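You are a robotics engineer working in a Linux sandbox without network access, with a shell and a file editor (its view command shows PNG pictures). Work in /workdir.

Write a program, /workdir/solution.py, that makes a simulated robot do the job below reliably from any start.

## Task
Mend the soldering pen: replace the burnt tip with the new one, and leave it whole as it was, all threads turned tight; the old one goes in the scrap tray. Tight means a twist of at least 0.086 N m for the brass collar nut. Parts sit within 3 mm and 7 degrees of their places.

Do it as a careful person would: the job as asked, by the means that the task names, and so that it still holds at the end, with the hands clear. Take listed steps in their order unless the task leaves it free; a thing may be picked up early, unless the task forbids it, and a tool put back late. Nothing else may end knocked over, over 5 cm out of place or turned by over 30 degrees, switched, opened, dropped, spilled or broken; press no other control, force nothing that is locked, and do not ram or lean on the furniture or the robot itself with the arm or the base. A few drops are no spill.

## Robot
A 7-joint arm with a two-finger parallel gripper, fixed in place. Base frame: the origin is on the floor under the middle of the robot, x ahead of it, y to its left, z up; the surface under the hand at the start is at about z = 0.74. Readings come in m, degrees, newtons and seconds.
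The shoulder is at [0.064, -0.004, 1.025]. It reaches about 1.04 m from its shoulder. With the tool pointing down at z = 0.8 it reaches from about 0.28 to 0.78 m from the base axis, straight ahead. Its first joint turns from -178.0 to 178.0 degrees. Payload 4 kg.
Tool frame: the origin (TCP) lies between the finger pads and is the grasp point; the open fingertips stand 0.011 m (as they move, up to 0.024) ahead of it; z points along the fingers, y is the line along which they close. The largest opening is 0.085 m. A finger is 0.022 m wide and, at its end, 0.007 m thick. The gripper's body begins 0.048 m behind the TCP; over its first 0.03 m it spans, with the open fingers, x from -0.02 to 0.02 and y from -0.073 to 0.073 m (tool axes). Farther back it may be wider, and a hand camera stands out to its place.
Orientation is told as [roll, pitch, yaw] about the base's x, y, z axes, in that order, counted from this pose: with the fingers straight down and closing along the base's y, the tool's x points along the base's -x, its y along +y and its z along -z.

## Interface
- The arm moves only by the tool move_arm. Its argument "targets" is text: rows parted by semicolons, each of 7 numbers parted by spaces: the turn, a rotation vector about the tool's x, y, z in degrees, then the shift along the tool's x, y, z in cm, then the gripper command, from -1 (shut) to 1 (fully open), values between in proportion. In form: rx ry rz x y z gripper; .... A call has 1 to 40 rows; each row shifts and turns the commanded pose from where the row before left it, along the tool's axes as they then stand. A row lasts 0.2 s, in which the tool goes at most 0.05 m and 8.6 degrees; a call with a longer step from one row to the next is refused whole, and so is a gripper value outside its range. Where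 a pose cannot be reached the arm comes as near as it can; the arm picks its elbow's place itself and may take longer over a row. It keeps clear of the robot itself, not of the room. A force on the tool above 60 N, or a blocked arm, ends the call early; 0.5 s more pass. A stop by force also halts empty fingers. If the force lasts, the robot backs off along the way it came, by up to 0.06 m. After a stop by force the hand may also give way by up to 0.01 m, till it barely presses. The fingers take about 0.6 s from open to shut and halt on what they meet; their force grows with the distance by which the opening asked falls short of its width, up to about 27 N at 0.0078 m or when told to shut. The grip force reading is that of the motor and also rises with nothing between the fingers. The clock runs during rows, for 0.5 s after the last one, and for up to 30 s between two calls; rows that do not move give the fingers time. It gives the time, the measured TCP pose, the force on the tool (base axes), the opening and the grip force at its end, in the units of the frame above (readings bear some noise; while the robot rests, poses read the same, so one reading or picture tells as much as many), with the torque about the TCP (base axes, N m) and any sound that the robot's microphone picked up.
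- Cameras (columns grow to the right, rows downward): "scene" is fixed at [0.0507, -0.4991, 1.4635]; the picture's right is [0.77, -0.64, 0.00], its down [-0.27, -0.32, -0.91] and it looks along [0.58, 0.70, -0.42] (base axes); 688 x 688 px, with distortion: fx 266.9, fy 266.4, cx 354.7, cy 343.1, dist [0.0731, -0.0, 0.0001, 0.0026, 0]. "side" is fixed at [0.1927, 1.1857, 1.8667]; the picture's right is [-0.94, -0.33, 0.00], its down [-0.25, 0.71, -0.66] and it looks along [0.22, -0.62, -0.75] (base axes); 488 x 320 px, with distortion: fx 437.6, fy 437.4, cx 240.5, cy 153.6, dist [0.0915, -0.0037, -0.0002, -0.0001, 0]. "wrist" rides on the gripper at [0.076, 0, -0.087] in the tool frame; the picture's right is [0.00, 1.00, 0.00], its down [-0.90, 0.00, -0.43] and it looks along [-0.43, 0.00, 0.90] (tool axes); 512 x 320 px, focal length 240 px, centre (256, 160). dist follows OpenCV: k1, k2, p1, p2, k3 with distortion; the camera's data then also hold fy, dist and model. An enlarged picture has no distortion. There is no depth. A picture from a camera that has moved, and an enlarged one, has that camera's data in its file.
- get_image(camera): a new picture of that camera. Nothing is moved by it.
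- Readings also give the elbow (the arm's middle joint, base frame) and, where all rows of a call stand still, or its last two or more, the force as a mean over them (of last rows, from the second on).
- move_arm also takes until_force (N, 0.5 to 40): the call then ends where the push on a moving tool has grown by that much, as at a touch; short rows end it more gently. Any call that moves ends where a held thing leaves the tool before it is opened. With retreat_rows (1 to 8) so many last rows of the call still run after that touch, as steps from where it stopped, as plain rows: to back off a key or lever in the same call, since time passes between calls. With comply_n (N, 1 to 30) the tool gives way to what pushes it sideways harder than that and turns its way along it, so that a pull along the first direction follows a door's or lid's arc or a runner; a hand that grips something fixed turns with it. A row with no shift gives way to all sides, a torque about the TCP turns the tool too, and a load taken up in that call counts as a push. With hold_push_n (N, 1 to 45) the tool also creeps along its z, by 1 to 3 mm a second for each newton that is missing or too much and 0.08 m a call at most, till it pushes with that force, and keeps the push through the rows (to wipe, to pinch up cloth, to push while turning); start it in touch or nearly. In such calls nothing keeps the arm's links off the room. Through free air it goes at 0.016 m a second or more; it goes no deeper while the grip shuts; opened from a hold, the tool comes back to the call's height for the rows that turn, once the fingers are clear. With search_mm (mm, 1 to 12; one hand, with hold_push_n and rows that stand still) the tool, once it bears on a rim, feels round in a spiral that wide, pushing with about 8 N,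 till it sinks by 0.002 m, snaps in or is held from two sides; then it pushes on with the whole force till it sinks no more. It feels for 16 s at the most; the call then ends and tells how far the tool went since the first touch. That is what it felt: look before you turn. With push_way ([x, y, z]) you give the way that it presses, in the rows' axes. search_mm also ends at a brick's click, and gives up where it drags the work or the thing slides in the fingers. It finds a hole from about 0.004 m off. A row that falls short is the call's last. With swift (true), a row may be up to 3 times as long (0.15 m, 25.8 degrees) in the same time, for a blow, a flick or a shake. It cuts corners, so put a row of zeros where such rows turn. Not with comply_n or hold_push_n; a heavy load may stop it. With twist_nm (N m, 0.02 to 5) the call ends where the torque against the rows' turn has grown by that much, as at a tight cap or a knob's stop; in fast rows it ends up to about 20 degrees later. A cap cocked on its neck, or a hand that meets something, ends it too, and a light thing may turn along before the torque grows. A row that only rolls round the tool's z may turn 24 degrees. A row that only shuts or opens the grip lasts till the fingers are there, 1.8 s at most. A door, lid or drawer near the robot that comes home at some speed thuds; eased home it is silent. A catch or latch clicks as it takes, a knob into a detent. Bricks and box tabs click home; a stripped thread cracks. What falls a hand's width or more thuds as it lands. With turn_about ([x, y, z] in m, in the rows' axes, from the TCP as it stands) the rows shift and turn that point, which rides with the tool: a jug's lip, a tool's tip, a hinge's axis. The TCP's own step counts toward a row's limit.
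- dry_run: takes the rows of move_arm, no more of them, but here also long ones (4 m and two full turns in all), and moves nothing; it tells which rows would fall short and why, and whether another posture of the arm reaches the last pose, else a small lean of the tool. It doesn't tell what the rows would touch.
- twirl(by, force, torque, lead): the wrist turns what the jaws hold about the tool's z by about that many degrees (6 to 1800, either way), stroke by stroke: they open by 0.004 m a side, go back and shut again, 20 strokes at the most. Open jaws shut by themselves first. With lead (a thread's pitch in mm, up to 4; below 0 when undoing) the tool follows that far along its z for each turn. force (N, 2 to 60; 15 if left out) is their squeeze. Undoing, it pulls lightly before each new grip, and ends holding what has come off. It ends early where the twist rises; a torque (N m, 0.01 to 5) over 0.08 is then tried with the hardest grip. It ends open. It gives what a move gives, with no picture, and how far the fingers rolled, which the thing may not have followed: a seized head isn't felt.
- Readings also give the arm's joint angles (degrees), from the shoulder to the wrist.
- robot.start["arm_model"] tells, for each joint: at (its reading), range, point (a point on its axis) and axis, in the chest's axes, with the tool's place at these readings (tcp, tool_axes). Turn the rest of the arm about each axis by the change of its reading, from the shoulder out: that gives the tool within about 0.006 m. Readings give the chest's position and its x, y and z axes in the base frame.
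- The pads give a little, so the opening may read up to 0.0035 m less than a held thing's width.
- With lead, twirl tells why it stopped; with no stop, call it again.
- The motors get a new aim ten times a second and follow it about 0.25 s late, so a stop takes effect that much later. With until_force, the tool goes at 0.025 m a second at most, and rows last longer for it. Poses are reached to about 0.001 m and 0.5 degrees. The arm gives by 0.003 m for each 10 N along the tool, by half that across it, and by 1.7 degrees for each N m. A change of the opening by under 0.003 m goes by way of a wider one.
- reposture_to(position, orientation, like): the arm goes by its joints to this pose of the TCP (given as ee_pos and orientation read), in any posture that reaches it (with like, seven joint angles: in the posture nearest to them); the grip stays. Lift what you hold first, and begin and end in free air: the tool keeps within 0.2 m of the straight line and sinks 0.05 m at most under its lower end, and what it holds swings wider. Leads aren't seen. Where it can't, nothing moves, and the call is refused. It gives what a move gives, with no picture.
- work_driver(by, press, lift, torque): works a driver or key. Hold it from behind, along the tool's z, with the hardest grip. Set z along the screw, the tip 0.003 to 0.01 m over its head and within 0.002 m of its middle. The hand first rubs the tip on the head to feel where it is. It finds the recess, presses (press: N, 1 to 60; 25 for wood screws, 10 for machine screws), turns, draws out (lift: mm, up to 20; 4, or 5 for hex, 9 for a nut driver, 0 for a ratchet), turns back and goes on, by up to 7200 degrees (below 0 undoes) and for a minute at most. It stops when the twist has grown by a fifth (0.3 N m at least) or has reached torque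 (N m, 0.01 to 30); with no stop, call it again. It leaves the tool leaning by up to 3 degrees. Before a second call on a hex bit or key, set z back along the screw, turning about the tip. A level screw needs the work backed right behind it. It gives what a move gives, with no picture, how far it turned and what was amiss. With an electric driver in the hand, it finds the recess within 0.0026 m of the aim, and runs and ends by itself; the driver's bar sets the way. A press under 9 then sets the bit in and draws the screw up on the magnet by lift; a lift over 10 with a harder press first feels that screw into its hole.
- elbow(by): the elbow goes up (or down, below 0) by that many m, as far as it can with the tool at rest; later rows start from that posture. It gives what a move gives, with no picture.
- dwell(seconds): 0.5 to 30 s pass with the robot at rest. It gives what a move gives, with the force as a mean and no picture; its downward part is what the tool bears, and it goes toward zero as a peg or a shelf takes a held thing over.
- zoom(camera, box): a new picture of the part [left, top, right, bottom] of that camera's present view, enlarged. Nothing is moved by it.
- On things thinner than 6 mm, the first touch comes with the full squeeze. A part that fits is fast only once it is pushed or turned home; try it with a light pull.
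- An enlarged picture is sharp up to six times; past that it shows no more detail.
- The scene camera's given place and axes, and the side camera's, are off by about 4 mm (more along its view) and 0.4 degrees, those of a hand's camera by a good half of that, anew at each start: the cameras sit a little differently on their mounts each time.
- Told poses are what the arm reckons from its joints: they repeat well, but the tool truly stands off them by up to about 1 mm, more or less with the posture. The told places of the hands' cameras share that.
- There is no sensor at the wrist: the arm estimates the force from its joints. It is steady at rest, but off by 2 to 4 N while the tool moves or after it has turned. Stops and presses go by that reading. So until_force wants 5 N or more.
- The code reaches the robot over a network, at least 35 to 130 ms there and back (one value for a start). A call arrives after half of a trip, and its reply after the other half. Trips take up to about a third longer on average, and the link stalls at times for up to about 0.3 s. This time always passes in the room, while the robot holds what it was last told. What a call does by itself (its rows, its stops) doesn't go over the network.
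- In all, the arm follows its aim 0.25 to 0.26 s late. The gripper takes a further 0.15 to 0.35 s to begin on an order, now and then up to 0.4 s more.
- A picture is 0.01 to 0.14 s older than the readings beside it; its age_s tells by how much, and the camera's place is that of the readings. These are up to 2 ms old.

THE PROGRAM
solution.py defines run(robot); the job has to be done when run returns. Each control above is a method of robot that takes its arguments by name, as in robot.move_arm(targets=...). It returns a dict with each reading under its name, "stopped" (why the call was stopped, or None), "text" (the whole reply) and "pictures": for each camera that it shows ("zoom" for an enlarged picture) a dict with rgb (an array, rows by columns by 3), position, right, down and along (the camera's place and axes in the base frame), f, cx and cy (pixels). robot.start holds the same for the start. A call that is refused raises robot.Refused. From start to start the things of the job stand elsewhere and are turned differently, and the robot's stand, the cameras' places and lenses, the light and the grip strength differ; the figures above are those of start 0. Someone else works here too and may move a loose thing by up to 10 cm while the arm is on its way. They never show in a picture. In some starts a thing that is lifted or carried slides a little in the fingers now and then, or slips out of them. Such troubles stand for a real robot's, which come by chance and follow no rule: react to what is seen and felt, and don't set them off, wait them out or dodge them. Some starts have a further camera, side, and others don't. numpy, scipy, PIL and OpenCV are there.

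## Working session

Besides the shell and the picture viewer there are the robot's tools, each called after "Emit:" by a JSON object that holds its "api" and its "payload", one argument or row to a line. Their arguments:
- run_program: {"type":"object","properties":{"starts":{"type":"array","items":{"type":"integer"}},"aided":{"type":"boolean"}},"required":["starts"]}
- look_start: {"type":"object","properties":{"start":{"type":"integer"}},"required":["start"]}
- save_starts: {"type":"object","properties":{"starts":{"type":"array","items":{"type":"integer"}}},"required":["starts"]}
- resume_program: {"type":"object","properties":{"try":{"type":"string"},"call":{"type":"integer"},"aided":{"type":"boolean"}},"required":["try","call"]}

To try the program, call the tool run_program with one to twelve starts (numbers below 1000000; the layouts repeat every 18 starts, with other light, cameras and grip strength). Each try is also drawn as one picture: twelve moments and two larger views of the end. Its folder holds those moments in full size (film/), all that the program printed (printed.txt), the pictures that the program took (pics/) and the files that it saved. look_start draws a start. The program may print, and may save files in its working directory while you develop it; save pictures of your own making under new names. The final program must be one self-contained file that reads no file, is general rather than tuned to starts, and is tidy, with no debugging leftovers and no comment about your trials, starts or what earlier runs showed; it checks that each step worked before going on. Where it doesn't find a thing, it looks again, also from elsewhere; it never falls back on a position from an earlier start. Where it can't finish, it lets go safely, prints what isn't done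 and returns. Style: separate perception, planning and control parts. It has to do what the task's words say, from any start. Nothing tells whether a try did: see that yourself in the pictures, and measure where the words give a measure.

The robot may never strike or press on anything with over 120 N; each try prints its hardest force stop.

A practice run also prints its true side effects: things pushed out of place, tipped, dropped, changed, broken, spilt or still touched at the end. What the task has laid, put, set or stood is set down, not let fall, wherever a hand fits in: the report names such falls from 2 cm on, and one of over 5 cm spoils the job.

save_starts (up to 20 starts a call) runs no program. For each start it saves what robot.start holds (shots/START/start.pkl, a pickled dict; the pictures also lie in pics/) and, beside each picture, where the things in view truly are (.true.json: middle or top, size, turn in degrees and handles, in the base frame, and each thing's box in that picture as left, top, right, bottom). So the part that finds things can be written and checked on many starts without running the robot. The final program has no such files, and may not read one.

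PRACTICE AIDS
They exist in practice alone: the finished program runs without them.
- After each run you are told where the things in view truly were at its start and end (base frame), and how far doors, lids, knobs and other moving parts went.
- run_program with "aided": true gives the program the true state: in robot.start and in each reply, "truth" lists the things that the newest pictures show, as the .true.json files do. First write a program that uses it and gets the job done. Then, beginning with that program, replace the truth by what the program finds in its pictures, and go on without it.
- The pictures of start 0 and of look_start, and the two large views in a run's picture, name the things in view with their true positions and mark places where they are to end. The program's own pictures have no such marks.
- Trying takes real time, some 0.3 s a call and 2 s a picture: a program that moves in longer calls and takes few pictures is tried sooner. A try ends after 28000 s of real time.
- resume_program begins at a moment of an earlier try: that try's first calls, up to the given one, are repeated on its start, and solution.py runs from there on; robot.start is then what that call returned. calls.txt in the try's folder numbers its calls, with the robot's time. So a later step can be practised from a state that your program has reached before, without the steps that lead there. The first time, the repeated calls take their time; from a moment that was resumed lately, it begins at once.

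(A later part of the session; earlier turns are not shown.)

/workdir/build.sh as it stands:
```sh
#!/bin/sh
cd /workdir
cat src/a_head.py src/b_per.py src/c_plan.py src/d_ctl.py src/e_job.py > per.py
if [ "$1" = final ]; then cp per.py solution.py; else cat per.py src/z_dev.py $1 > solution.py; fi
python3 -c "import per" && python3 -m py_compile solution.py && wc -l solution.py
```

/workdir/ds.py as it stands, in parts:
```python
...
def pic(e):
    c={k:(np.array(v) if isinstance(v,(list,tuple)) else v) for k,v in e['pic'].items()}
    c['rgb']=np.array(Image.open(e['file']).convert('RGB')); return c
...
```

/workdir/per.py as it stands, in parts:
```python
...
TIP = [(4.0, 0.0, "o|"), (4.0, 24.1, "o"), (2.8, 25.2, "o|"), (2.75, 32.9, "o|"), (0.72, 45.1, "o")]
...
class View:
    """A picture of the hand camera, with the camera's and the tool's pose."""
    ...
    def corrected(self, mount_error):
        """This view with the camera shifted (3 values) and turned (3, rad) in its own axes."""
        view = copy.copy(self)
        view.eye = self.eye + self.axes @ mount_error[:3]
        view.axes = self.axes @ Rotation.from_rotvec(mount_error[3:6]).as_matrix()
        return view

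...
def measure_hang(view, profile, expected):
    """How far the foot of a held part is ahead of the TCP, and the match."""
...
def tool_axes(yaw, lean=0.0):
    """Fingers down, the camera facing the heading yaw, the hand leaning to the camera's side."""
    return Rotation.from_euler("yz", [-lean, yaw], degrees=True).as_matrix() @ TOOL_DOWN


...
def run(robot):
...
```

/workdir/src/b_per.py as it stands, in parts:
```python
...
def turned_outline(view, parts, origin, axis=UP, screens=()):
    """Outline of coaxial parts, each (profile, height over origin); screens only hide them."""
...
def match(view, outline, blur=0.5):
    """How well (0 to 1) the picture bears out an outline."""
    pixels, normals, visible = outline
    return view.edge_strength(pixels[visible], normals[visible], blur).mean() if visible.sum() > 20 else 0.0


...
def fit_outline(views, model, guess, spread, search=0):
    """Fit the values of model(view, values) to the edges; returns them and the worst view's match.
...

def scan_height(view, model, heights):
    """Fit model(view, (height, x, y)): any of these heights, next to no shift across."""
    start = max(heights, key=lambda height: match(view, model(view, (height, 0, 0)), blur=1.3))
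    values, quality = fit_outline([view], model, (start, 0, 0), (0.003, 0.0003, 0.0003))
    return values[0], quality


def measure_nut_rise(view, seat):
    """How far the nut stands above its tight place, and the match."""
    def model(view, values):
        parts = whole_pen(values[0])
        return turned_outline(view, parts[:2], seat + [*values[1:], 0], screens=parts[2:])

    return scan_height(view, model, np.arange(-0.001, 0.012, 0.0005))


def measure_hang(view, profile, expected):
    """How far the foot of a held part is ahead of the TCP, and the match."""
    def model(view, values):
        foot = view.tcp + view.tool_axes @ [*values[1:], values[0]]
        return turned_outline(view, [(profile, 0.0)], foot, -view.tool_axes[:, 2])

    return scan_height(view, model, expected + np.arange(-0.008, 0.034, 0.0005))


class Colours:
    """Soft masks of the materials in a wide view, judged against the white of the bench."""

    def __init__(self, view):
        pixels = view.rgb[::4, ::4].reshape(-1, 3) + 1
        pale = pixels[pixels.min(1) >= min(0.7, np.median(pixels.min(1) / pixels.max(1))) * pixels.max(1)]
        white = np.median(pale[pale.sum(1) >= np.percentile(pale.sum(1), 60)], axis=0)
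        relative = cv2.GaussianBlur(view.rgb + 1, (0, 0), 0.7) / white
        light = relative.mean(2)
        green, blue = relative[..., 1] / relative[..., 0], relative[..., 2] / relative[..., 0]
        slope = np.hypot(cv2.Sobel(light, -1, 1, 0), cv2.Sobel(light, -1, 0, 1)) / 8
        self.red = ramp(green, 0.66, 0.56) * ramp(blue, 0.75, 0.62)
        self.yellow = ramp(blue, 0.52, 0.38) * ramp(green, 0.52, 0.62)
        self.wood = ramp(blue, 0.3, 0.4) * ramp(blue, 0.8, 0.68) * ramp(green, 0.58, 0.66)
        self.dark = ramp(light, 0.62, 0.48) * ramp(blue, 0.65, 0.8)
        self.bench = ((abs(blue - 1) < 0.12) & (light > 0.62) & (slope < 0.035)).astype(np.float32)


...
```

```bash
cd /workdir && for s in 0 1 5 6 7 8; do echo == $s; sed -n '/## undo_nut/,/## take_off/p' runs/012_start$s/log.txt | grep -oE "w 0.02[0-9]* [0-9.]*" | sed 's/w 0.0//' | tr '\n' ';'; echo;  sed -n '/## tighten_nut/,$p' runs/012_start$s/log.txt | grep -oE "w 0.02[0-9]* [0-9.]*" | sed 's/w 0.0//' | tr '\n' ';' | cut -c1-900; echo; done; sed -n '/## undo_nut/,/## take_off/p' runs/012_start0/log.txt | cut -c1-180 | head -30
```

```text
== 0
208 26.9;208 26.8;219 26.5;219 27.5;208 26.6;208 27.4;219 26.6;219 26.8;208 26.4;208 26.5;219 26.9;219 26.9;208 26.9;208 26.6;219 26.8;213 26.9;219 26.2;219 26.5;216 26.8;216 26.6;213 27.5;208 27.1;219 27.2;208 26.9;208 26.2;208 26.5;
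208 13.1;208 13.3;219 15.9;219 15.3;208 13.5;208 13.5;219 15.5;219 15.6;208 12.7;208 12.7;219 15.5;219 16.0;208 13.4;208 13.6;216 15.5;208 14.8;216 15.6;208 14.7;216 15.4;208 14.1;216 15.9;208 14.3;213 15.8;213 15.8;213 16.1;213 15.4;208 15.0;208 15.1;208 15.2;208 15.7;205 15.4;205 15.4;205 15.3;205 15.2;205 15.3;208 15.5;208 15.7;213 16.2;216 16.4;216 16.4;213 15.8;208 15.4;208 15.6;213 16.4;216 17.2;216 16.8;213 17.1;205 15.4;213 16.2;216 17.4;216 17.0;213 15.8;208 15.7;219 20.8;216 15.8;208 15.3;208 14.9;213 15.7;216 16.1;216 16.2;216 15.6;213 14.8;208 14.4;213 15.1;216 16.4;

== 1
212 40.0;208 40.6;216 40.2;216 41.0;212 40.9;208 41.0;22 40.7;22 40.6;212 41.3;208 40.7;22 40.4;22 41.1;208 40.8;208 41.3;22 40.8;22 40.9;208 40.7;208 40.5;22 40.7;22 40.6;208 40.6;208 40.8;22 40.8;22 40.9;22 40.8;22 40.5;

== 5
208 23.4;204 22.4;22 22.6;22 22.7;208 22.7;208 22.8;22 23.3;22 22.7;208 22.6;208 22.9;22 22.3;22 22.9;212 23.2;212 22.2;216 22.7;216 22.7;22 23.2;22 22.7;208 22.9;208 23.0;22 22.7;22 23.3;216 22.8;216 23.0;216 22.4;216 22.7;
216 17.4;208 17.3;22 22.1;22 22.2;212 18.1;208 17.6;22 22.2;22 22.5;208 17.8;208 17.8;22 22.4;22 22.2;212 17.7;208 17.8;22 22.3;216 22.1;216 22.6;216 21.8;212 17.8;212 17.4;22 22.2;22 22.5;216 22.3;216 21.5;216 22.1;216 22.5;216 22.7;216 21.8;216 22.9;216 22.6;216 22.5;216 22.5;216 22.6;216 22.1;216 22.4;212 22.3;212 22.4;212 22.0;212 22.6;212 22.2;212 22.3;212 22.5;212 22.2;212 22.1;212 22.1;212 21.9;212 22.5;208 21.9;208 21.4;208 22.0;204 22.8;208 22.4;208 22.5;208 22.5;

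== 6
208 24.8;205 25.1;219 24.7;219 25.0;208 24.6;208 24.5;219 25.3;219 25.0;208 24.5;208 25.2;219 24.5;219 25.2;208 24.6;208 24.7;219 24.8;219 24.7;208 24.8;208 25.1;219 25.4;219 25.1;208 24.8;208 24.4;219 24.6;219 24.9;219 24.5;219 25.1;
216 14.6;208 13.6;219 14.7;219 15.1;208 14.7;208 15.1;219 15.0;219 14.6;208 14.6;208 14.7;219 14.5;219 14.7;208 14.8;208 14.6;216 14.6;216 14.4;219 14.4;219 14.8;216 14.7;208 13.6;216 14.6;213 13.6;216 14.6;208 12.5;216 19.5;216 19.6;213 18.5;208 14.6;208 14.4;208 15.4;213 15.7;216 15.7;216 19.2;216 18.3;208 15.0;208 14.7;208 14.9;213 14.6;216 15.8;216 15.8;213 15.5;205 14.7;

== 7
216 22.1;209 22.2;216 22.1;216 21.6;211 22.1;209 21.8;221 21.9;221 21.8;209 21.9;209 21.6;221 21.8;221 22.1;211 21.9;211 22.3;221 21.8;216 21.9;216 21.9;211 22.0;221 21.8;209 22.2;221 22.0;221 21.4;216 21.6;211 21.6;211 22.1;211 21.3;

== 8
207 40.8;205 40.9;216 41.2;216 41.3;207 40.6;207 40.5;221 40.9;221 40.9;207 40.4;207 40.5;221 40.8;221 41.1;212 41.3;212 40.8;216 41.2;216 40.8;216 41.1;216 41.0;212 40.8;212 40.5;221 40.7;221 41.4;216 41.2;216 40.9;216 41.2;212 40.8;
212 18.6;207 18.3;221 23.8;221 23.5;212 19.6;207 19.1;221 23.7;221 23.7;212 18.8;207 19.3;221 24.2;221 23.7;212 19.6;207 19.3;221 23.9;221 23.4;212 19.3;207 19.5;221 23.2;221 23.8;212 19.0;212 18.6;221 23.1;216 22.5;212 23.1;207 23.1;207 22.5;207 23.2;207 23.4;212 24.1;212 22.2;216 23.3;216 23.4;212 21.8;205 20.8;207 23.3;212 23.6;216 25.1;216 24.6;212 23.8;207 22.6;212 22.7;216 24.9;216 24.9;212 24.0;207 22.8;207 22.9;207 23.1;212 24.0;216 24.7;216 24.0;207 23.0;207 22.9;

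## undo_nut 
## nut_rise 
14 move 22.8 [0.5007, 0.4502, 0.96] [0.2, 0.0, 4.0] F [2.0, 0.2, 0.1] -0.06 w 0.0335 0.0 [-6, 4, 136]    
15 move 24.0 [0.5, 0.4504, 0.9194] [0.1, 0.1, 4.0] F [2.4, 1.0, -1.4] -0.29 w 0.0335 0.1 [-6, 5, 136]    
16 move 25.4 [0.5011, 0.45, 0.9003] [0.1, 0.1, 4.0] F [-0.3, 0.1, 1.0] 0.3 w 0.0335 0.0 [-6, 5, 136] 12   
17 move 26.4 [0.5001, 0.4509, 0.9003] [-0.2, -0.3, 4.0] F [-0.2, -0.3, -0.1] 0.29 w 0.0335 0.2 [-6, 5, 136]    
18 zoom [190, 155, 314, 232] 
   > measure_nut_rise ((0.0005929549645073274), (0.9641683533466964))
## spin_nut -0.0033 
19 move 30.3 [0.4994, 0.451, 0.9004] [0.1, 0.1, 165.9] F [-1.2, -2.8, -2.8] 0.01 w 0.0335 0.1 [59, -47, -36]    
20 move 31.1 [0.5004, 0.4497, 0.9] [0.1, 0.1, 166.1] F [-0.8, -2.2, -2.6] 0.0 w 0.0335 0.0 [58, -47, -36]    
21 move 32.3 [0.5009, 0.4498, 0.9002] [0.1, 0.1, 166.1] F [-0.6, -2.5, -1.8] 0.01 w 0.0208 26.9 [58, -47, -36]    
22 move 35.7 [0.4994, 0.4499, 0.9014] [0.0, 0.4, 4.6] F [-4.0, -0.8, 0.5] 0.16 w 0.0208 26.8 [-61, 51, 115]     | nut ([0.5, 0.45, 0.876], 111.0, 0)
23 move 37.7 [0.4997, 0.4497, 0.9015] [0.1, 0.4, 5.0] F [-1.5, -1.6, 0.3] 0.11 w 0.034 0.0 [-61, 51, 115]     | nut ([0.5, 0.45, 0.876], 112.0, 0)
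24 move 41.2 [0.501, 0.4503, 0.9014] [0.0, -0.1, 165.7] F [-0.9, -2.8, -1.7] 0.06 w 0.034 0.1 [62, -50, -35]    
25 move 42.0 [0.5004, 0.4508, 0.9001] [0.0, -0.1, 166.0] F [1.0, -3.8, -0.9] -0.05 w 0.034 0.1 [62, -50, -34]    
26 move 43.2 [0.5002, 0.4502, 0.8999] [0.0, -0.1, 166.0] F [-1.1, -5.3, -1.7] -0.09 w 0.0219 26.5 [62, -50, -34]     | nut ([0.5, 0.45, 0.876], 111.0, 0)
27 move 46.5 [0.5003, 0.4501, 0.9004] [-0.1, 0.0, 4.2] F [-1.9, -1.3, 0.4] 0.06 w 0.0219 27.5 [-64, 54, 113]     | nut ([0.5, 0.45, 0.877], -51.0, 0)
28 move 47.7 [0.5004, 0.4505, 0.9012] [-0.1, 0.0, 4.3] F [-1.0, -0.8, -0.4] 0.15 w 0.034 0.0 [-64, 54, 113]     | nut ([0.5, 0.45, 0.877], -50.0, 0)
29 move 50.9 [0.5003, 0.4508, 0.9021] [-0.1, 0.2, 166.2] F [-0.2, -3.8, -3.6] -0.03 w 0.034 0.1 [67, -54, -33]    
30 move 51.7 [0.5001, 0.4496, 0.9] [-0.1, 0.2, 166.2] F [1.1, -3.8, -3.4] 0.0 w 0.034 0.2 [67, -54, -33]    
31 move 53.1 [0.5002, 0.4499, 0.9002] [-0.1, 0.2, 166.2] F [0.5, -2.5, -3.0] 0.02 w 0.0208 26.6 [67, -54, -33]    
32 move 56.4 [0.4996, 0.45, 0.9007] [0.0, -0.2, 4.4] F [-3.1, -0.3, -0.5] 0.11 w 0.0208 27.4 [-69, 58, 112]     | nut ([0.5, 0.45, 0.877], 148.0, 0)
33 move 58.0 [0.4998, 0.4498, 0.9008] [0.0, -0.2, 4.3] F [0.3, -1.3, 0.4] 0.06 w 0.0343 0.0 [-68, 58, 112]    
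34 move 61.4 [0.5002, 0.4507, 0.9009] [-0.1, 0.1, 166.1] F [-0.2, -2.1, -2.9] -0.03 w 0.0343 0.1 [69, -56, -32]    
35 move 62.2 [0.501, 0.4497, 0.8999] [-0.1, 0.1, 166.2] F [-0.9, -2.4, -2.2] 0.0 w 0.0343 0.1 [69, -56, -32]    
36 move 63.4 [0.5008, 0.45, 0.8996] [0.4, -0.1, 166.2] F [-2.8, -2.0, -3.0] -0.06 w 0.0219 26.6 [69, -55, -33]    
37 move 66.6 [0.4993, 0.4499, 0.9004] [-0.2, 0.1, 4.5] F [-6.3, -2.9, 0.6] 0.15 w 0.0219 26.8 [-69, 58, 112]     | nut ([0.5, 0.45, 0.878], -14.0, 0)
38 move 68.7 [0.4996, 0.4498, 0.9006] [-0.1, 0.3, 4.6] F [-1.0, -1.6, 0.2] 0.14 w 0.034 0.0 [-69, 58, 112]     | nut ([0.5, 0.45, 0.878], -13.0, 0)
39 move 72.1 [0.5009, 0.4497, 0.9014] [0.0, 0.1, 166.1] F [-0.1, -3.2, -2.1] -0.01 w 0.034 0.1 [69, -56, -32]    
```

```bash
cd /workdir && cat ds.py mont.py && ls runs/012_start8/pics | head -50 && python3 ds.py 'runs/012_start8' fit_new_tip
```

```text
import pickle,glob,os,numpy as np
from PIL import Image
def run(d):
    L=pickle.load(open(d+'/log.pkl','rb'))
    fs=[f for f in sorted(glob.glob(d+'/pics/*.png')) if not os.path.basename(f).startswith('000')]
    assert len(fs)==len(L),(len(fs),len(L))
    for e,f in zip(L,fs): e['file']=f
    return L
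def pic(e):
    c={k:(np.array(v) if isinstance(v,(list,tuple)) else v) for k,v in e['pic'].items()}
    c['rgb']=np.array(Image.open(e['file']).convert('RGB')); return c
def tagged(tag,pat='runs/011_*'):
    return [e for d in sorted(glob.glob(pat)) if os.path.exists(d+'/log.pkl') for e in run(d) if e['tag']==tag]
if __name__=='__main__':
    import sys
    print(' '.join(e['file'] for t in sys.argv[2:] for e in tagged(t,sys.argv[1])))
import sys,glob
from PIL import Image, ImageDraw
out=sys.argv[1]; cols=int(sys.argv[2]); fs=sys.argv[3:]
ims=[Image.open(f).convert('RGB') for f in fs]
w=max(i.width for i in ims); h=max(i.height for i in ims)
W=Image.new('RGB',(w*cols,h*((len(ims)+cols-1)//cols)))
for k,(f,i) in enumerate(zip(fs,ims)):
    ImageDraw.Draw(i).text((2,2),'/'.join(f.split('/')[-3::2]),fill=(255,0,255))
    W.paste(i,(w*(k%cols),h*(k//cols)))
W.save(out)
000_scene.json
000_scene.png
000_side.json
000_side.png
000_wrist.json
000_wrist.png
004_zoom.json
004_zoom.png
005_wrist.json
005_wrist.png
006_zoom.json
006_zoom.png
008_zoom.json
008_zoom.png
011_zoom.json
011_zoom.png
013_zoom.json
013_zoom.png
022_zoom.json
022_zoom.png
065_zoom.json
065_zoom.png
109_wrist.json
109_wrist.png
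116_zoom.json
116_zoom.png
118_zoom.json
118_zoom.png
120_zoom.json
120_zoom.png
131_zoom.json
131_zoom.png
133_wrist.json
133_wrist.png
135_zoom.json
135_zoom.png
141_wrist.json
141_wrist.png
144_wrist.json
144_wrist.png
145_zoom.json
145_zoom.png
148_zoom.json
148_zoom.png
150_zoom.json
150_zoom.png
155_zoom.json
155_zoom.png
158_zoom.json
158_zoom.png
runs/012_start8/pics/171_zoom.png
```

```bash
cd /workdir && python3 mont.py m.png 3 $(python3 ds.py 'runs/012_start8' fit_new_tip/hang fit_new_tip/slide_on/hang) $(python3 ds.py 'runs/012_start[06]' fit_new_tip/slide_on/hang) $(python3 ds.py 'runs/012_start[01]' take_off_barrel/barrel_clear_height/hang) $(python3 ds.py 'runs/012_start8' scrap_old_tip/hang | cut -d' ' -f1); sed -n '/## grasp new/,/## put_on/p' runs/012_start8/log.txt | cut -c1-220
```

```text
## grasp new tip [0.3804 0.5775 0.7491] 
123 move 203.9 [0.3805, 0.5772, 0.7955] [0.0, -0.1, 18.6] F [2.5, -0.6, -1.5] -0.01 w 0.0345 0.0 [-21, 20, 128]    
124 move 205.3 [0.3803, 0.5776, 0.7755] [0.0, 0.0, 18.6] F [-1.0, 1.1, 0.7] 0.05 w 0.0345 0.0 [-21, 20, 128] 12   
125 move 206.7 [0.3803, 0.5777, 0.7757] [0.0, 0.0, 18.6] F [-0.6, 1.3, 1.4] 0.05 w 0.008 41.0 [-21, 20, 128]    
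126 move 208.5 [0.3799, 0.5773, 0.8105] [0.0, 0.0, 18.6] F [1.1, 1.9, -1.1] -0.06 w 0.008 40.8 [-21, 20, 128]     | new ([0.38, 0.578, 0.807], -111.0, 0)
## hang new tip 
127 zoom [157, 148, 351, 270] 
   > measure_hang ((0.026167451326660002), (0.4258838323406031))
128 move 212.8 [0.4999, 0.3991, 0.9843] [-0.1, 0.0, 0.9] F [-1.0, 1.2, -0.9] 0.03 w 0.008 40.7 [-22, 15, 130]     | new ([0.5, 0.399, 0.981], -129.0, 0)
## recheck_seat [([(3.8, -24.0, '|'), (3.8, 0.0, '')], 0.0)] 
129 zoom [209, 110, 302, 168] 
   > locate_upright (([0.5001, 0.3995, 0.8991]), (0.9977204086358731))
## hang new tip 
130 zoom [157, 148, 351, 270]  | new ([0.5, 0.4, 0.981], -129.0, 0)
   > measure_hang ((0.02616093005510191), (0.454222831934745))
131 move 214.4 [0.5001, 0.3999, 0.9496] [-0.1, 0.0, 0.9] F [-0.2, 1.7, 1.9] 0.02 w 0.008 40.5 [-22, 16, 129]     | new ([0.5, 0.4, 0.946], -129.0, 0)
## slide_on new tip 0.0 
## hang new tip 
132 zoom [157, 148, 351, 270] 
   > measure_hang ((0.0551741357890421), (0.4207377405358447))
133 move 215.3 [0.5001, 0.4001, 0.9485] [-0.1, 0.0, 0.4] F [0.0, 1.3, 0.9] 0.11 w 0.008 41.0 [-22, 16, 129]     | new ([0.5, 0.4, 0.945], -130.0, 0)
134 move 216.1 [0.5007, 0.399, 0.9507] [-0.1, 0.0, 0.4] F [0.9, 0.3, -0.1] -0.13 w 0.008 41.1 [-22, 16, 129] 6    | new ([0.5, 0.399, 0.947], -130.0, 0)
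## hang new tip 
135 zoom [157, 148, 351, 270] 
   > measure_hang ((0.026172660789869056), (0.4653836007521006))
136 move 217.1 [0.5001, 0.3999, 0.9547] [0.0, -0.1, 0.4] F [0.0, -0.5, -0.3] -0.29 w 0.008 40.8 [-22, 16, 129]     | new ([0.5, 0.4, 0.951], -129.0, 0)
137 move 218.0 [0.5005, 0.3988, 0.9529] [-0.1, 0.0, 0.9] F [0.4, -0.2, -0.5] -0.14 w 0.008 40.4 [-22, 16, 129]     | new ([0.5, 0.399, 0.95], -129.0, 0)
138 move 220.5 [0.5004, 0.3996, 0.9259] [0.5, 0.0, 0.4] F [-1.3, -0.8, 1.3] 0.11 w 0.008 40.6 [-22, 16, 128] 6 stopped in row 8: the force on the tool changed by as much a   | new ([0.5, 0.4, 0.923], -129.0, 0)
## hang new tip 
139 zoom [157, 148, 351, 270] 
   > measure_hang ((0.026149954021802327), (0.4889628934706342))
## let_go new tip [0.5001 0.3994 0.8991] 
140 move 221.8 [0.5004, 0.3997, 0.9259] [0.5, 0.0, 0.4] F [-1.2, -0.2, 0.9] 0.06 w 0.0336 0.1 [-22, 16, 128]     | new ([0.5, 0.4, 0.922], -129.0, 0)
141 move 223.2 [0.5003, 0.4, 0.9788] [0.1, -0.2, 0.5] F [0.1, 0.1, -0.7] -0.01 w 0.0336 0.1 [-23, 16, 129]    
142 zoom [193, 129, 314, 204] 
   > locate_upright (([0.5006, 0.3997, 0.8991]), (0.5392500724071484))
## put_on_barrel 
```

View /workdir/m.png

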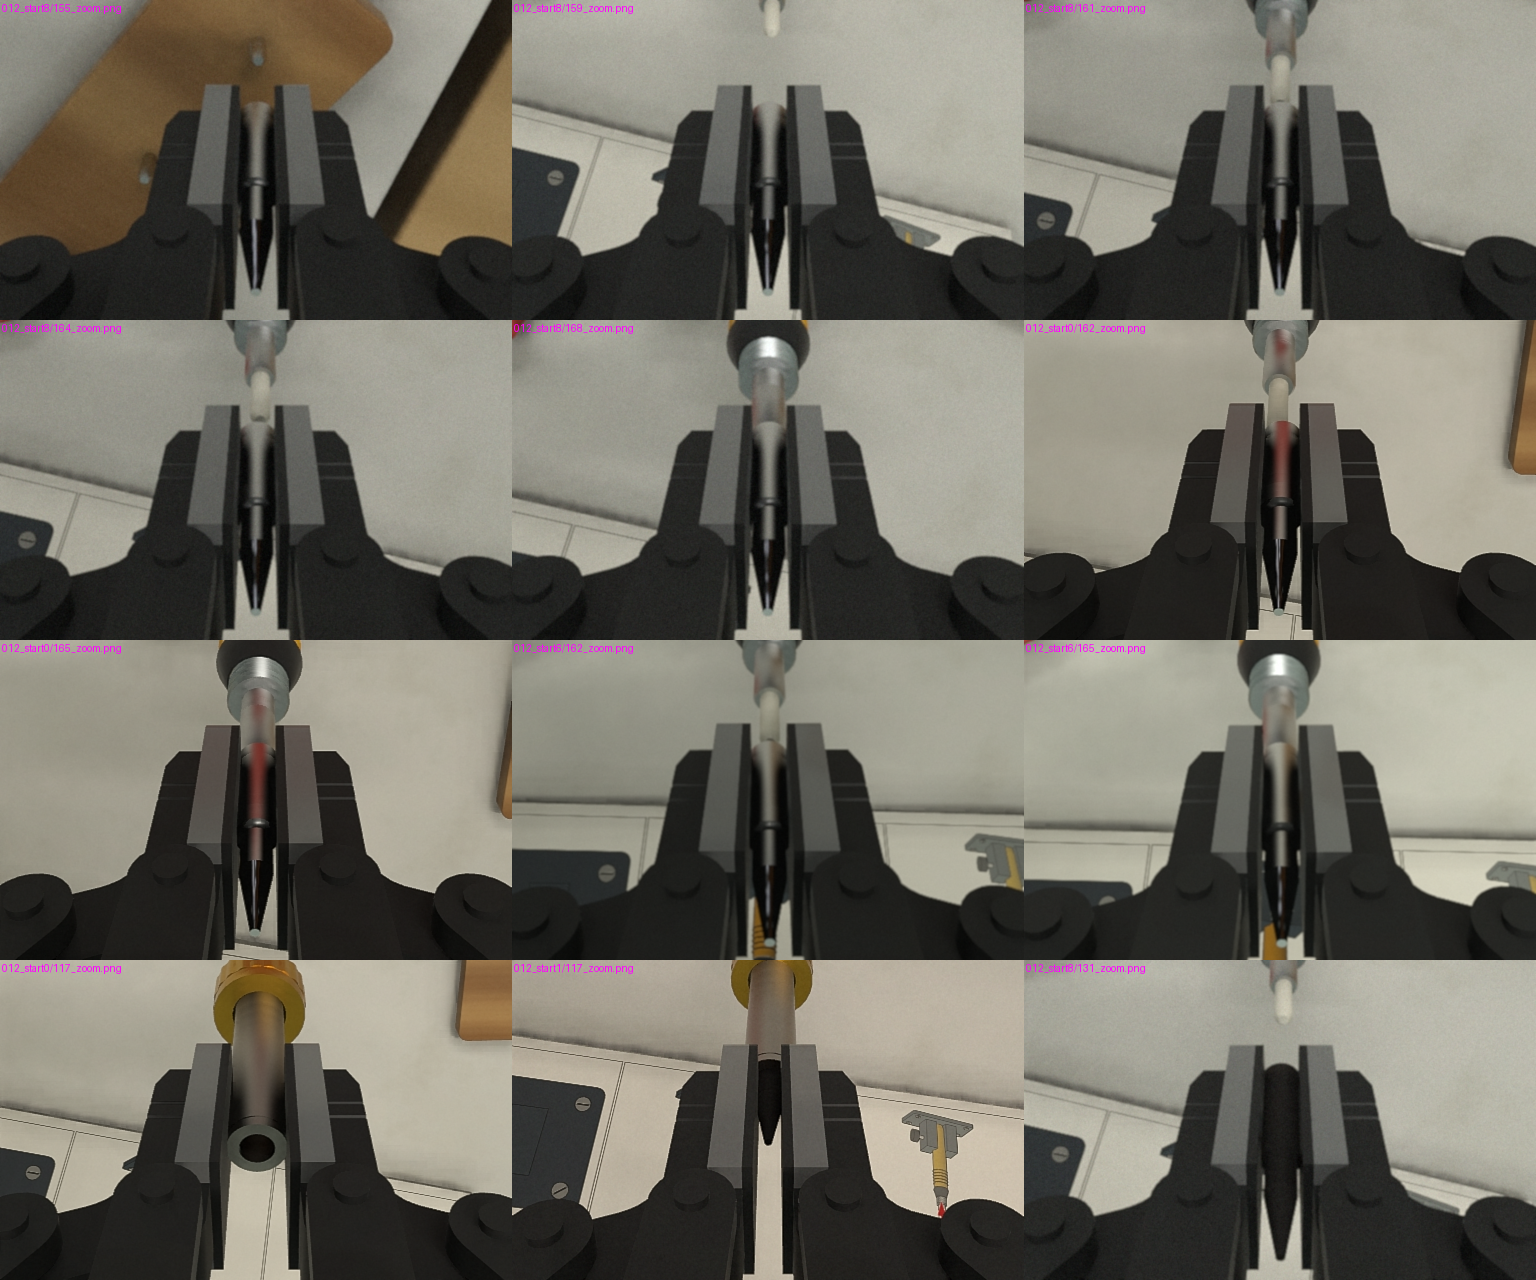

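```bash
cd /workdir && cat > t3.py <<'EOF'
import sys,re,glob
from per import *
import ds
def mount(d):
    t=open(d+'/log.txt').read()
    m=re.findall(r'calibrate_on_pen \(\(\[(.*?)\]',t)[-1]
    return np.array([float(x) for x in m.split(',')])
marks={'all':TIP,'cone':[(2.75, 32.9, "|"), (0.72, 45.1, "o")],'neck':TIP[2:],'sh':TIP[1:],
 'rims':[(4.0, 0.0, "o"), (4.0, 24.1, ""), (2.8, 25.2, ""), (2.75, 32.9, "|"), (0.72, 45.1, "o")]}
for d in sorted(glob.glob(sys.argv[1])):
    me=mount(d)
    for e in ds.run(d):
        if e['tag'].endswith('hang') and 'tip' in e['tag']:
            v=View(ds.pic(e)).corrected(me)
            n='new' if 'new' in e['tag'] else 'old'
            true=e['r']['ee_pos'][2]-e['T'][n][0][2]+0.0223
            print(e['file'][5:-9],n,f'{true*1000:.1f}',' | '.join('%s %.1f %.2f'%(k,*(np.array(measure_hang(v,m,0.0265))*[1000,1])) for k,m in marks.items()))
EOF
python3 t3.py 'runs/012_*'
```

```text
012_start0/pics/132 old 26.2 all 26.7 0.66 | cone 26.5 0.83 | neck 26.6 0.62 | sh 26.6 0.55 | rims 26.6 0.89
012_start0/pics/137 old 26.3 all 26.7 0.69 | cone 26.5 0.83 | neck 26.5 0.62 | sh 26.6 0.55 | rims 26.6 0.88
012_start0/pics/156 new 25.8 all 25.5 0.54 | cone 25.5 0.94 | neck 25.5 0.64 | sh 25.5 0.56 | rims 25.5 0.78
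012_start0/pics/160 new 28.6 all 25.6 0.51 | cone 25.6 0.88 | neck 25.6 0.58 | sh 25.6 0.54 | rims 25.6 0.73
012_start0/pics/162 new 25.2 all 25.6 0.46 | cone 25.5 0.83 | neck 25.6 0.58 | sh 25.6 0.52 | rims 25.6 0.66
012_start0/pics/165 new 25.5 all 25.5 0.42 | cone 50.6 0.85 | neck 25.5 0.56 | sh 26.5 0.44 | rims 50.3 0.59
012_start5/pics/130 old 25.0 all 25.7 0.61 | cone 25.7 0.86 | neck 25.7 0.62 | sh 25.7 0.55 | rims 24.7 0.73
012_start5/pics/134 old 25.5 all 25.7 0.64 | cone 25.8 0.80 | neck 25.8 0.60 | sh 25.7 0.54 | rims 25.6 0.77
012_start5/pics/154 new 26.5 all 26.3 0.57 | cone 53.2 0.77 | neck 26.3 0.60 | sh 26.3 0.52 | rims 26.3 0.71
012_start5/pics/158 new 25.8 all 26.3 0.62 | cone 26.3 0.97 | neck 26.3 0.66 | sh 26.3 0.58 | rims 26.3 0.87
012_start5/pics/160 new 25.6 all 26.3 0.62 | cone 26.3 0.97 | neck 26.3 0.65 | sh 26.3 0.58 | rims 26.2 0.82
012_start5/pics/163 new 25.6 all 26.2 0.55 | cone 53.1 0.81 | neck 26.2 0.58 | sh 26.2 0.52 | rims 26.2 0.73
012_start6/pics/132 old 26.5 all 25.8 0.62 | cone 25.8 0.82 | neck 25.8 0.57 | sh 25.8 0.47 | rims 25.7 0.85
012_start6/pics/137 old 26.3 all 25.9 0.61 | cone 25.9 0.80 | neck 25.9 0.55 | sh 26.0 0.47 | rims 25.8 0.83
012_start6/pics/156 new 26.3 all 25.5 0.48 | cone 25.6 0.95 | neck 25.5 0.65 | sh 25.5 0.55 | rims 25.5 0.75
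012_start6/pics/160 new 26.1 all 25.6 0.50 | cone 25.6 0.84 | neck 25.6 0.60 | sh 25.6 0.52 | rims 25.6 0.65
012_start6/pics/162 new 26.4 all 25.5 0.45 | cone 25.5 0.95 | neck 25.5 0.64 | sh 25.5 0.55 | rims 51.8 0.63
012_start6/pics/165 new 25.7 all 25.5 0.48 | cone 25.5 0.90 | neck 25.5 0.61 | sh 25.5 0.52 | rims 25.5 0.76
012_start8/pics/131 old 25.5 all 25.5 0.59 | cone 25.5 0.79 | neck 25.5 0.54 | sh 25.6 0.48 | rims 25.4 0.84
012_start8/pics/135 old 25.4 all 25.2 0.62 | cone 25.1 0.78 | neck 25.2 0.55 | sh 25.2 0.47 | rims 25.1 0.84
012_start8/pics/155 new 25.8 all 26.2 0.43 | cone 52.8 0.77 | neck 26.2 0.60 | sh 26.2 0.53 | rims 26.2 0.62
012_start8/pics/159 new 25.6 all 26.2 0.45 | cone 26.2 0.83 | neck 26.2 0.59 | sh 26.2 0.51 | rims 26.2 0.66
012_start8/pics/161 new 25.9 all 55.6 0.41 | cone 52.8 0.78 | neck 26.2 0.57 | sh 26.2 0.51 | rims 52.8 0.64
012_start8/pics/164 new 26.0 all 26.2 0.46 | cone 26.2 0.84 | neck 26.2 0.59 | sh 26.2 0.51 | rims 26.2 0.64
012_start8/pics/168 new 25.2 all 53.2 0.41 | cone 26.2 0.81 | neck 26.2 0.61 | sh 26.2 0.54 | rims 26.2 0.67
```

```bash
cd /workdir && python3 - <<'EOF'
import re
p='src/b_per.py'; s=open(p).read()
old=s[s.index('def scan_height'):s.index('def measure_nut_rise')]
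new='''def scan_height(view, model, heights):
    """Fits (height, match) of model(view, (height, x, y)), from the likeliest of these heights."""
    rough = np.array([match(view, model(view, (height, 0, 0)), blur=1.3) for height in heights])
    peaks = [index for index in np.argsort(-rough) if rough[index] == rough[max(index - 4, 0):index + 5].max()]
    fits = [fit_outline([view], model, (heights[index], 0, 0), (0.003, 0.0003, 0.0003)) for index in peaks[:4]]
    return [(values[0], quality) for values, quality in fits]


'''
s=s.replace(old,new)
s=s.replace('''    return scan_height(view, model, np.arange(-0.001, 0.012, 0.0005))
''','''    return max(scan_height(view, model, np.arange(-0.001, 0.012, 0.0005)), key=lambda fit: fit[1])
''')
old=s[s.index('def measure_hang'):s.index('class Colours')]
new='''def measure_hang(view, top, expected):
    """How far the foot of a held part is ahead of the TCP, going by the outline of its top; and the match.

    Reflections on the part's body can look like its top, so of two like fits the upper one counts.
    """
    def model(view, values):
        foot = view.tcp + view.tool_axes @ [*values[1:], values[0]]
        return turned_outline(view, [(top, 0.0)], foot, -view.tool_axes[:, 2])

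    fits = scan_height(view, model, expected + np.arange(-0.008, 0.036, 0.0005))
    return max(fits, key=lambda fit: fit[1] - 8 * fit[0])


'''
s=s.replace(old,new)
open(p,'w').write(s)
p='src/a_head.py'; s=open(p).read()
s=s.replace('''(0.72, 45.1, "o")]
''','''(0.72, 45.1, "o")]
TIP_POINT = [(2.75, 32.9, "|"), TIP[-1]]
''')
open(p,'w').write(s)
EOF
./build.sh; sed -i "s/^marks=.*/marks={'cone':TIP_POINT,'neck':TIP[2:],/" t3.py; python3 t3.py 'runs/012_*'
```

```text
1048 solution.py
012_start0/pics/132 old 26.2 cone 26.5 0.83 | neck 26.6 0.62 | rims 26.6 0.89
012_start0/pics/137 old 26.3 cone 26.5 0.83 | neck 26.5 0.62 | rims 26.6 0.88
012_start0/pics/156 new 25.8 cone 25.5 0.94 | neck 25.5 0.64 | rims 25.5 0.78
012_start0/pics/160 new 28.6 cone 25.6 0.88 | neck 25.6 0.58 | rims 25.6 0.73
012_start0/pics/162 new 25.2 cone 25.5 0.83 | neck 25.6 0.58 | rims 25.6 0.66
012_start0/pics/165 new 25.5 cone 26.5 0.69 | neck 25.5 0.56 | rims 25.5 0.54
012_start5/pics/130 old 25.0 cone 25.7 0.86 | neck 25.7 0.62 | rims 24.7 0.73
012_start5/pics/134 old 25.5 cone 25.8 0.80 | neck 25.8 0.60 | rims 25.6 0.77
012_start5/pics/154 new 26.5 cone 26.3 0.84 | neck 26.3 0.60 | rims 26.3 0.71
012_start5/pics/158 new 25.8 cone 26.3 0.97 | neck 26.3 0.66 | rims 26.3 0.87
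012_start5/pics/160 new 25.6 cone 26.3 0.97 | neck 26.3 0.65 | rims 26.2 0.82
012_start5/pics/163 new 25.6 cone 26.3 0.79 | neck 26.2 0.58 | rims 26.2 0.73
012_start6/pics/132 old 26.5 cone 25.8 0.82 | neck 25.8 0.57 | rims 25.7 0.85
012_start6/pics/137 old 26.3 cone 25.9 0.80 | neck 25.9 0.55 | rims 25.8 0.83
012_start6/pics/156 new 26.3 cone 25.6 0.95 | neck 25.5 0.65 | rims 25.5 0.75
012_start6/pics/160 new 26.1 cone 25.6 0.84 | neck 25.6 0.60 | rims 25.6 0.65
012_start6/pics/162 new 26.4 cone 25.5 0.95 | neck 25.5 0.64 | rims 25.5 0.70
012_start6/pics/165 new 25.7 cone 25.5 0.90 | neck 25.5 0.61 | rims 25.5 0.76
012_start8/pics/131 old 25.5 cone 25.5 0.79 | neck 25.5 0.54 | rims 25.4 0.84
012_start8/pics/135 old 25.4 cone 25.1 0.78 | neck 25.2 0.55 | rims 25.1 0.84
012_start8/pics/155 new 25.8 cone 26.2 0.77 | neck 26.2 0.60 | rims 26.2 0.62
012_start8/pics/159 new 25.6 cone 26.2 0.83 | neck 26.2 0.59 | rims 26.2 0.66
012_start8/pics/161 new 25.9 cone 26.2 0.80 | neck 26.2 0.57 | rims 26.2 0.59
012_start8/pics/164 new 26.0 cone 26.2 0.84 | neck 26.2 0.59 | rims 26.2 0.64
012_start8/pics/168 new 25.2 cone 26.2 0.81 | neck 26.2 0.61 | rims 26.2 0.67
```

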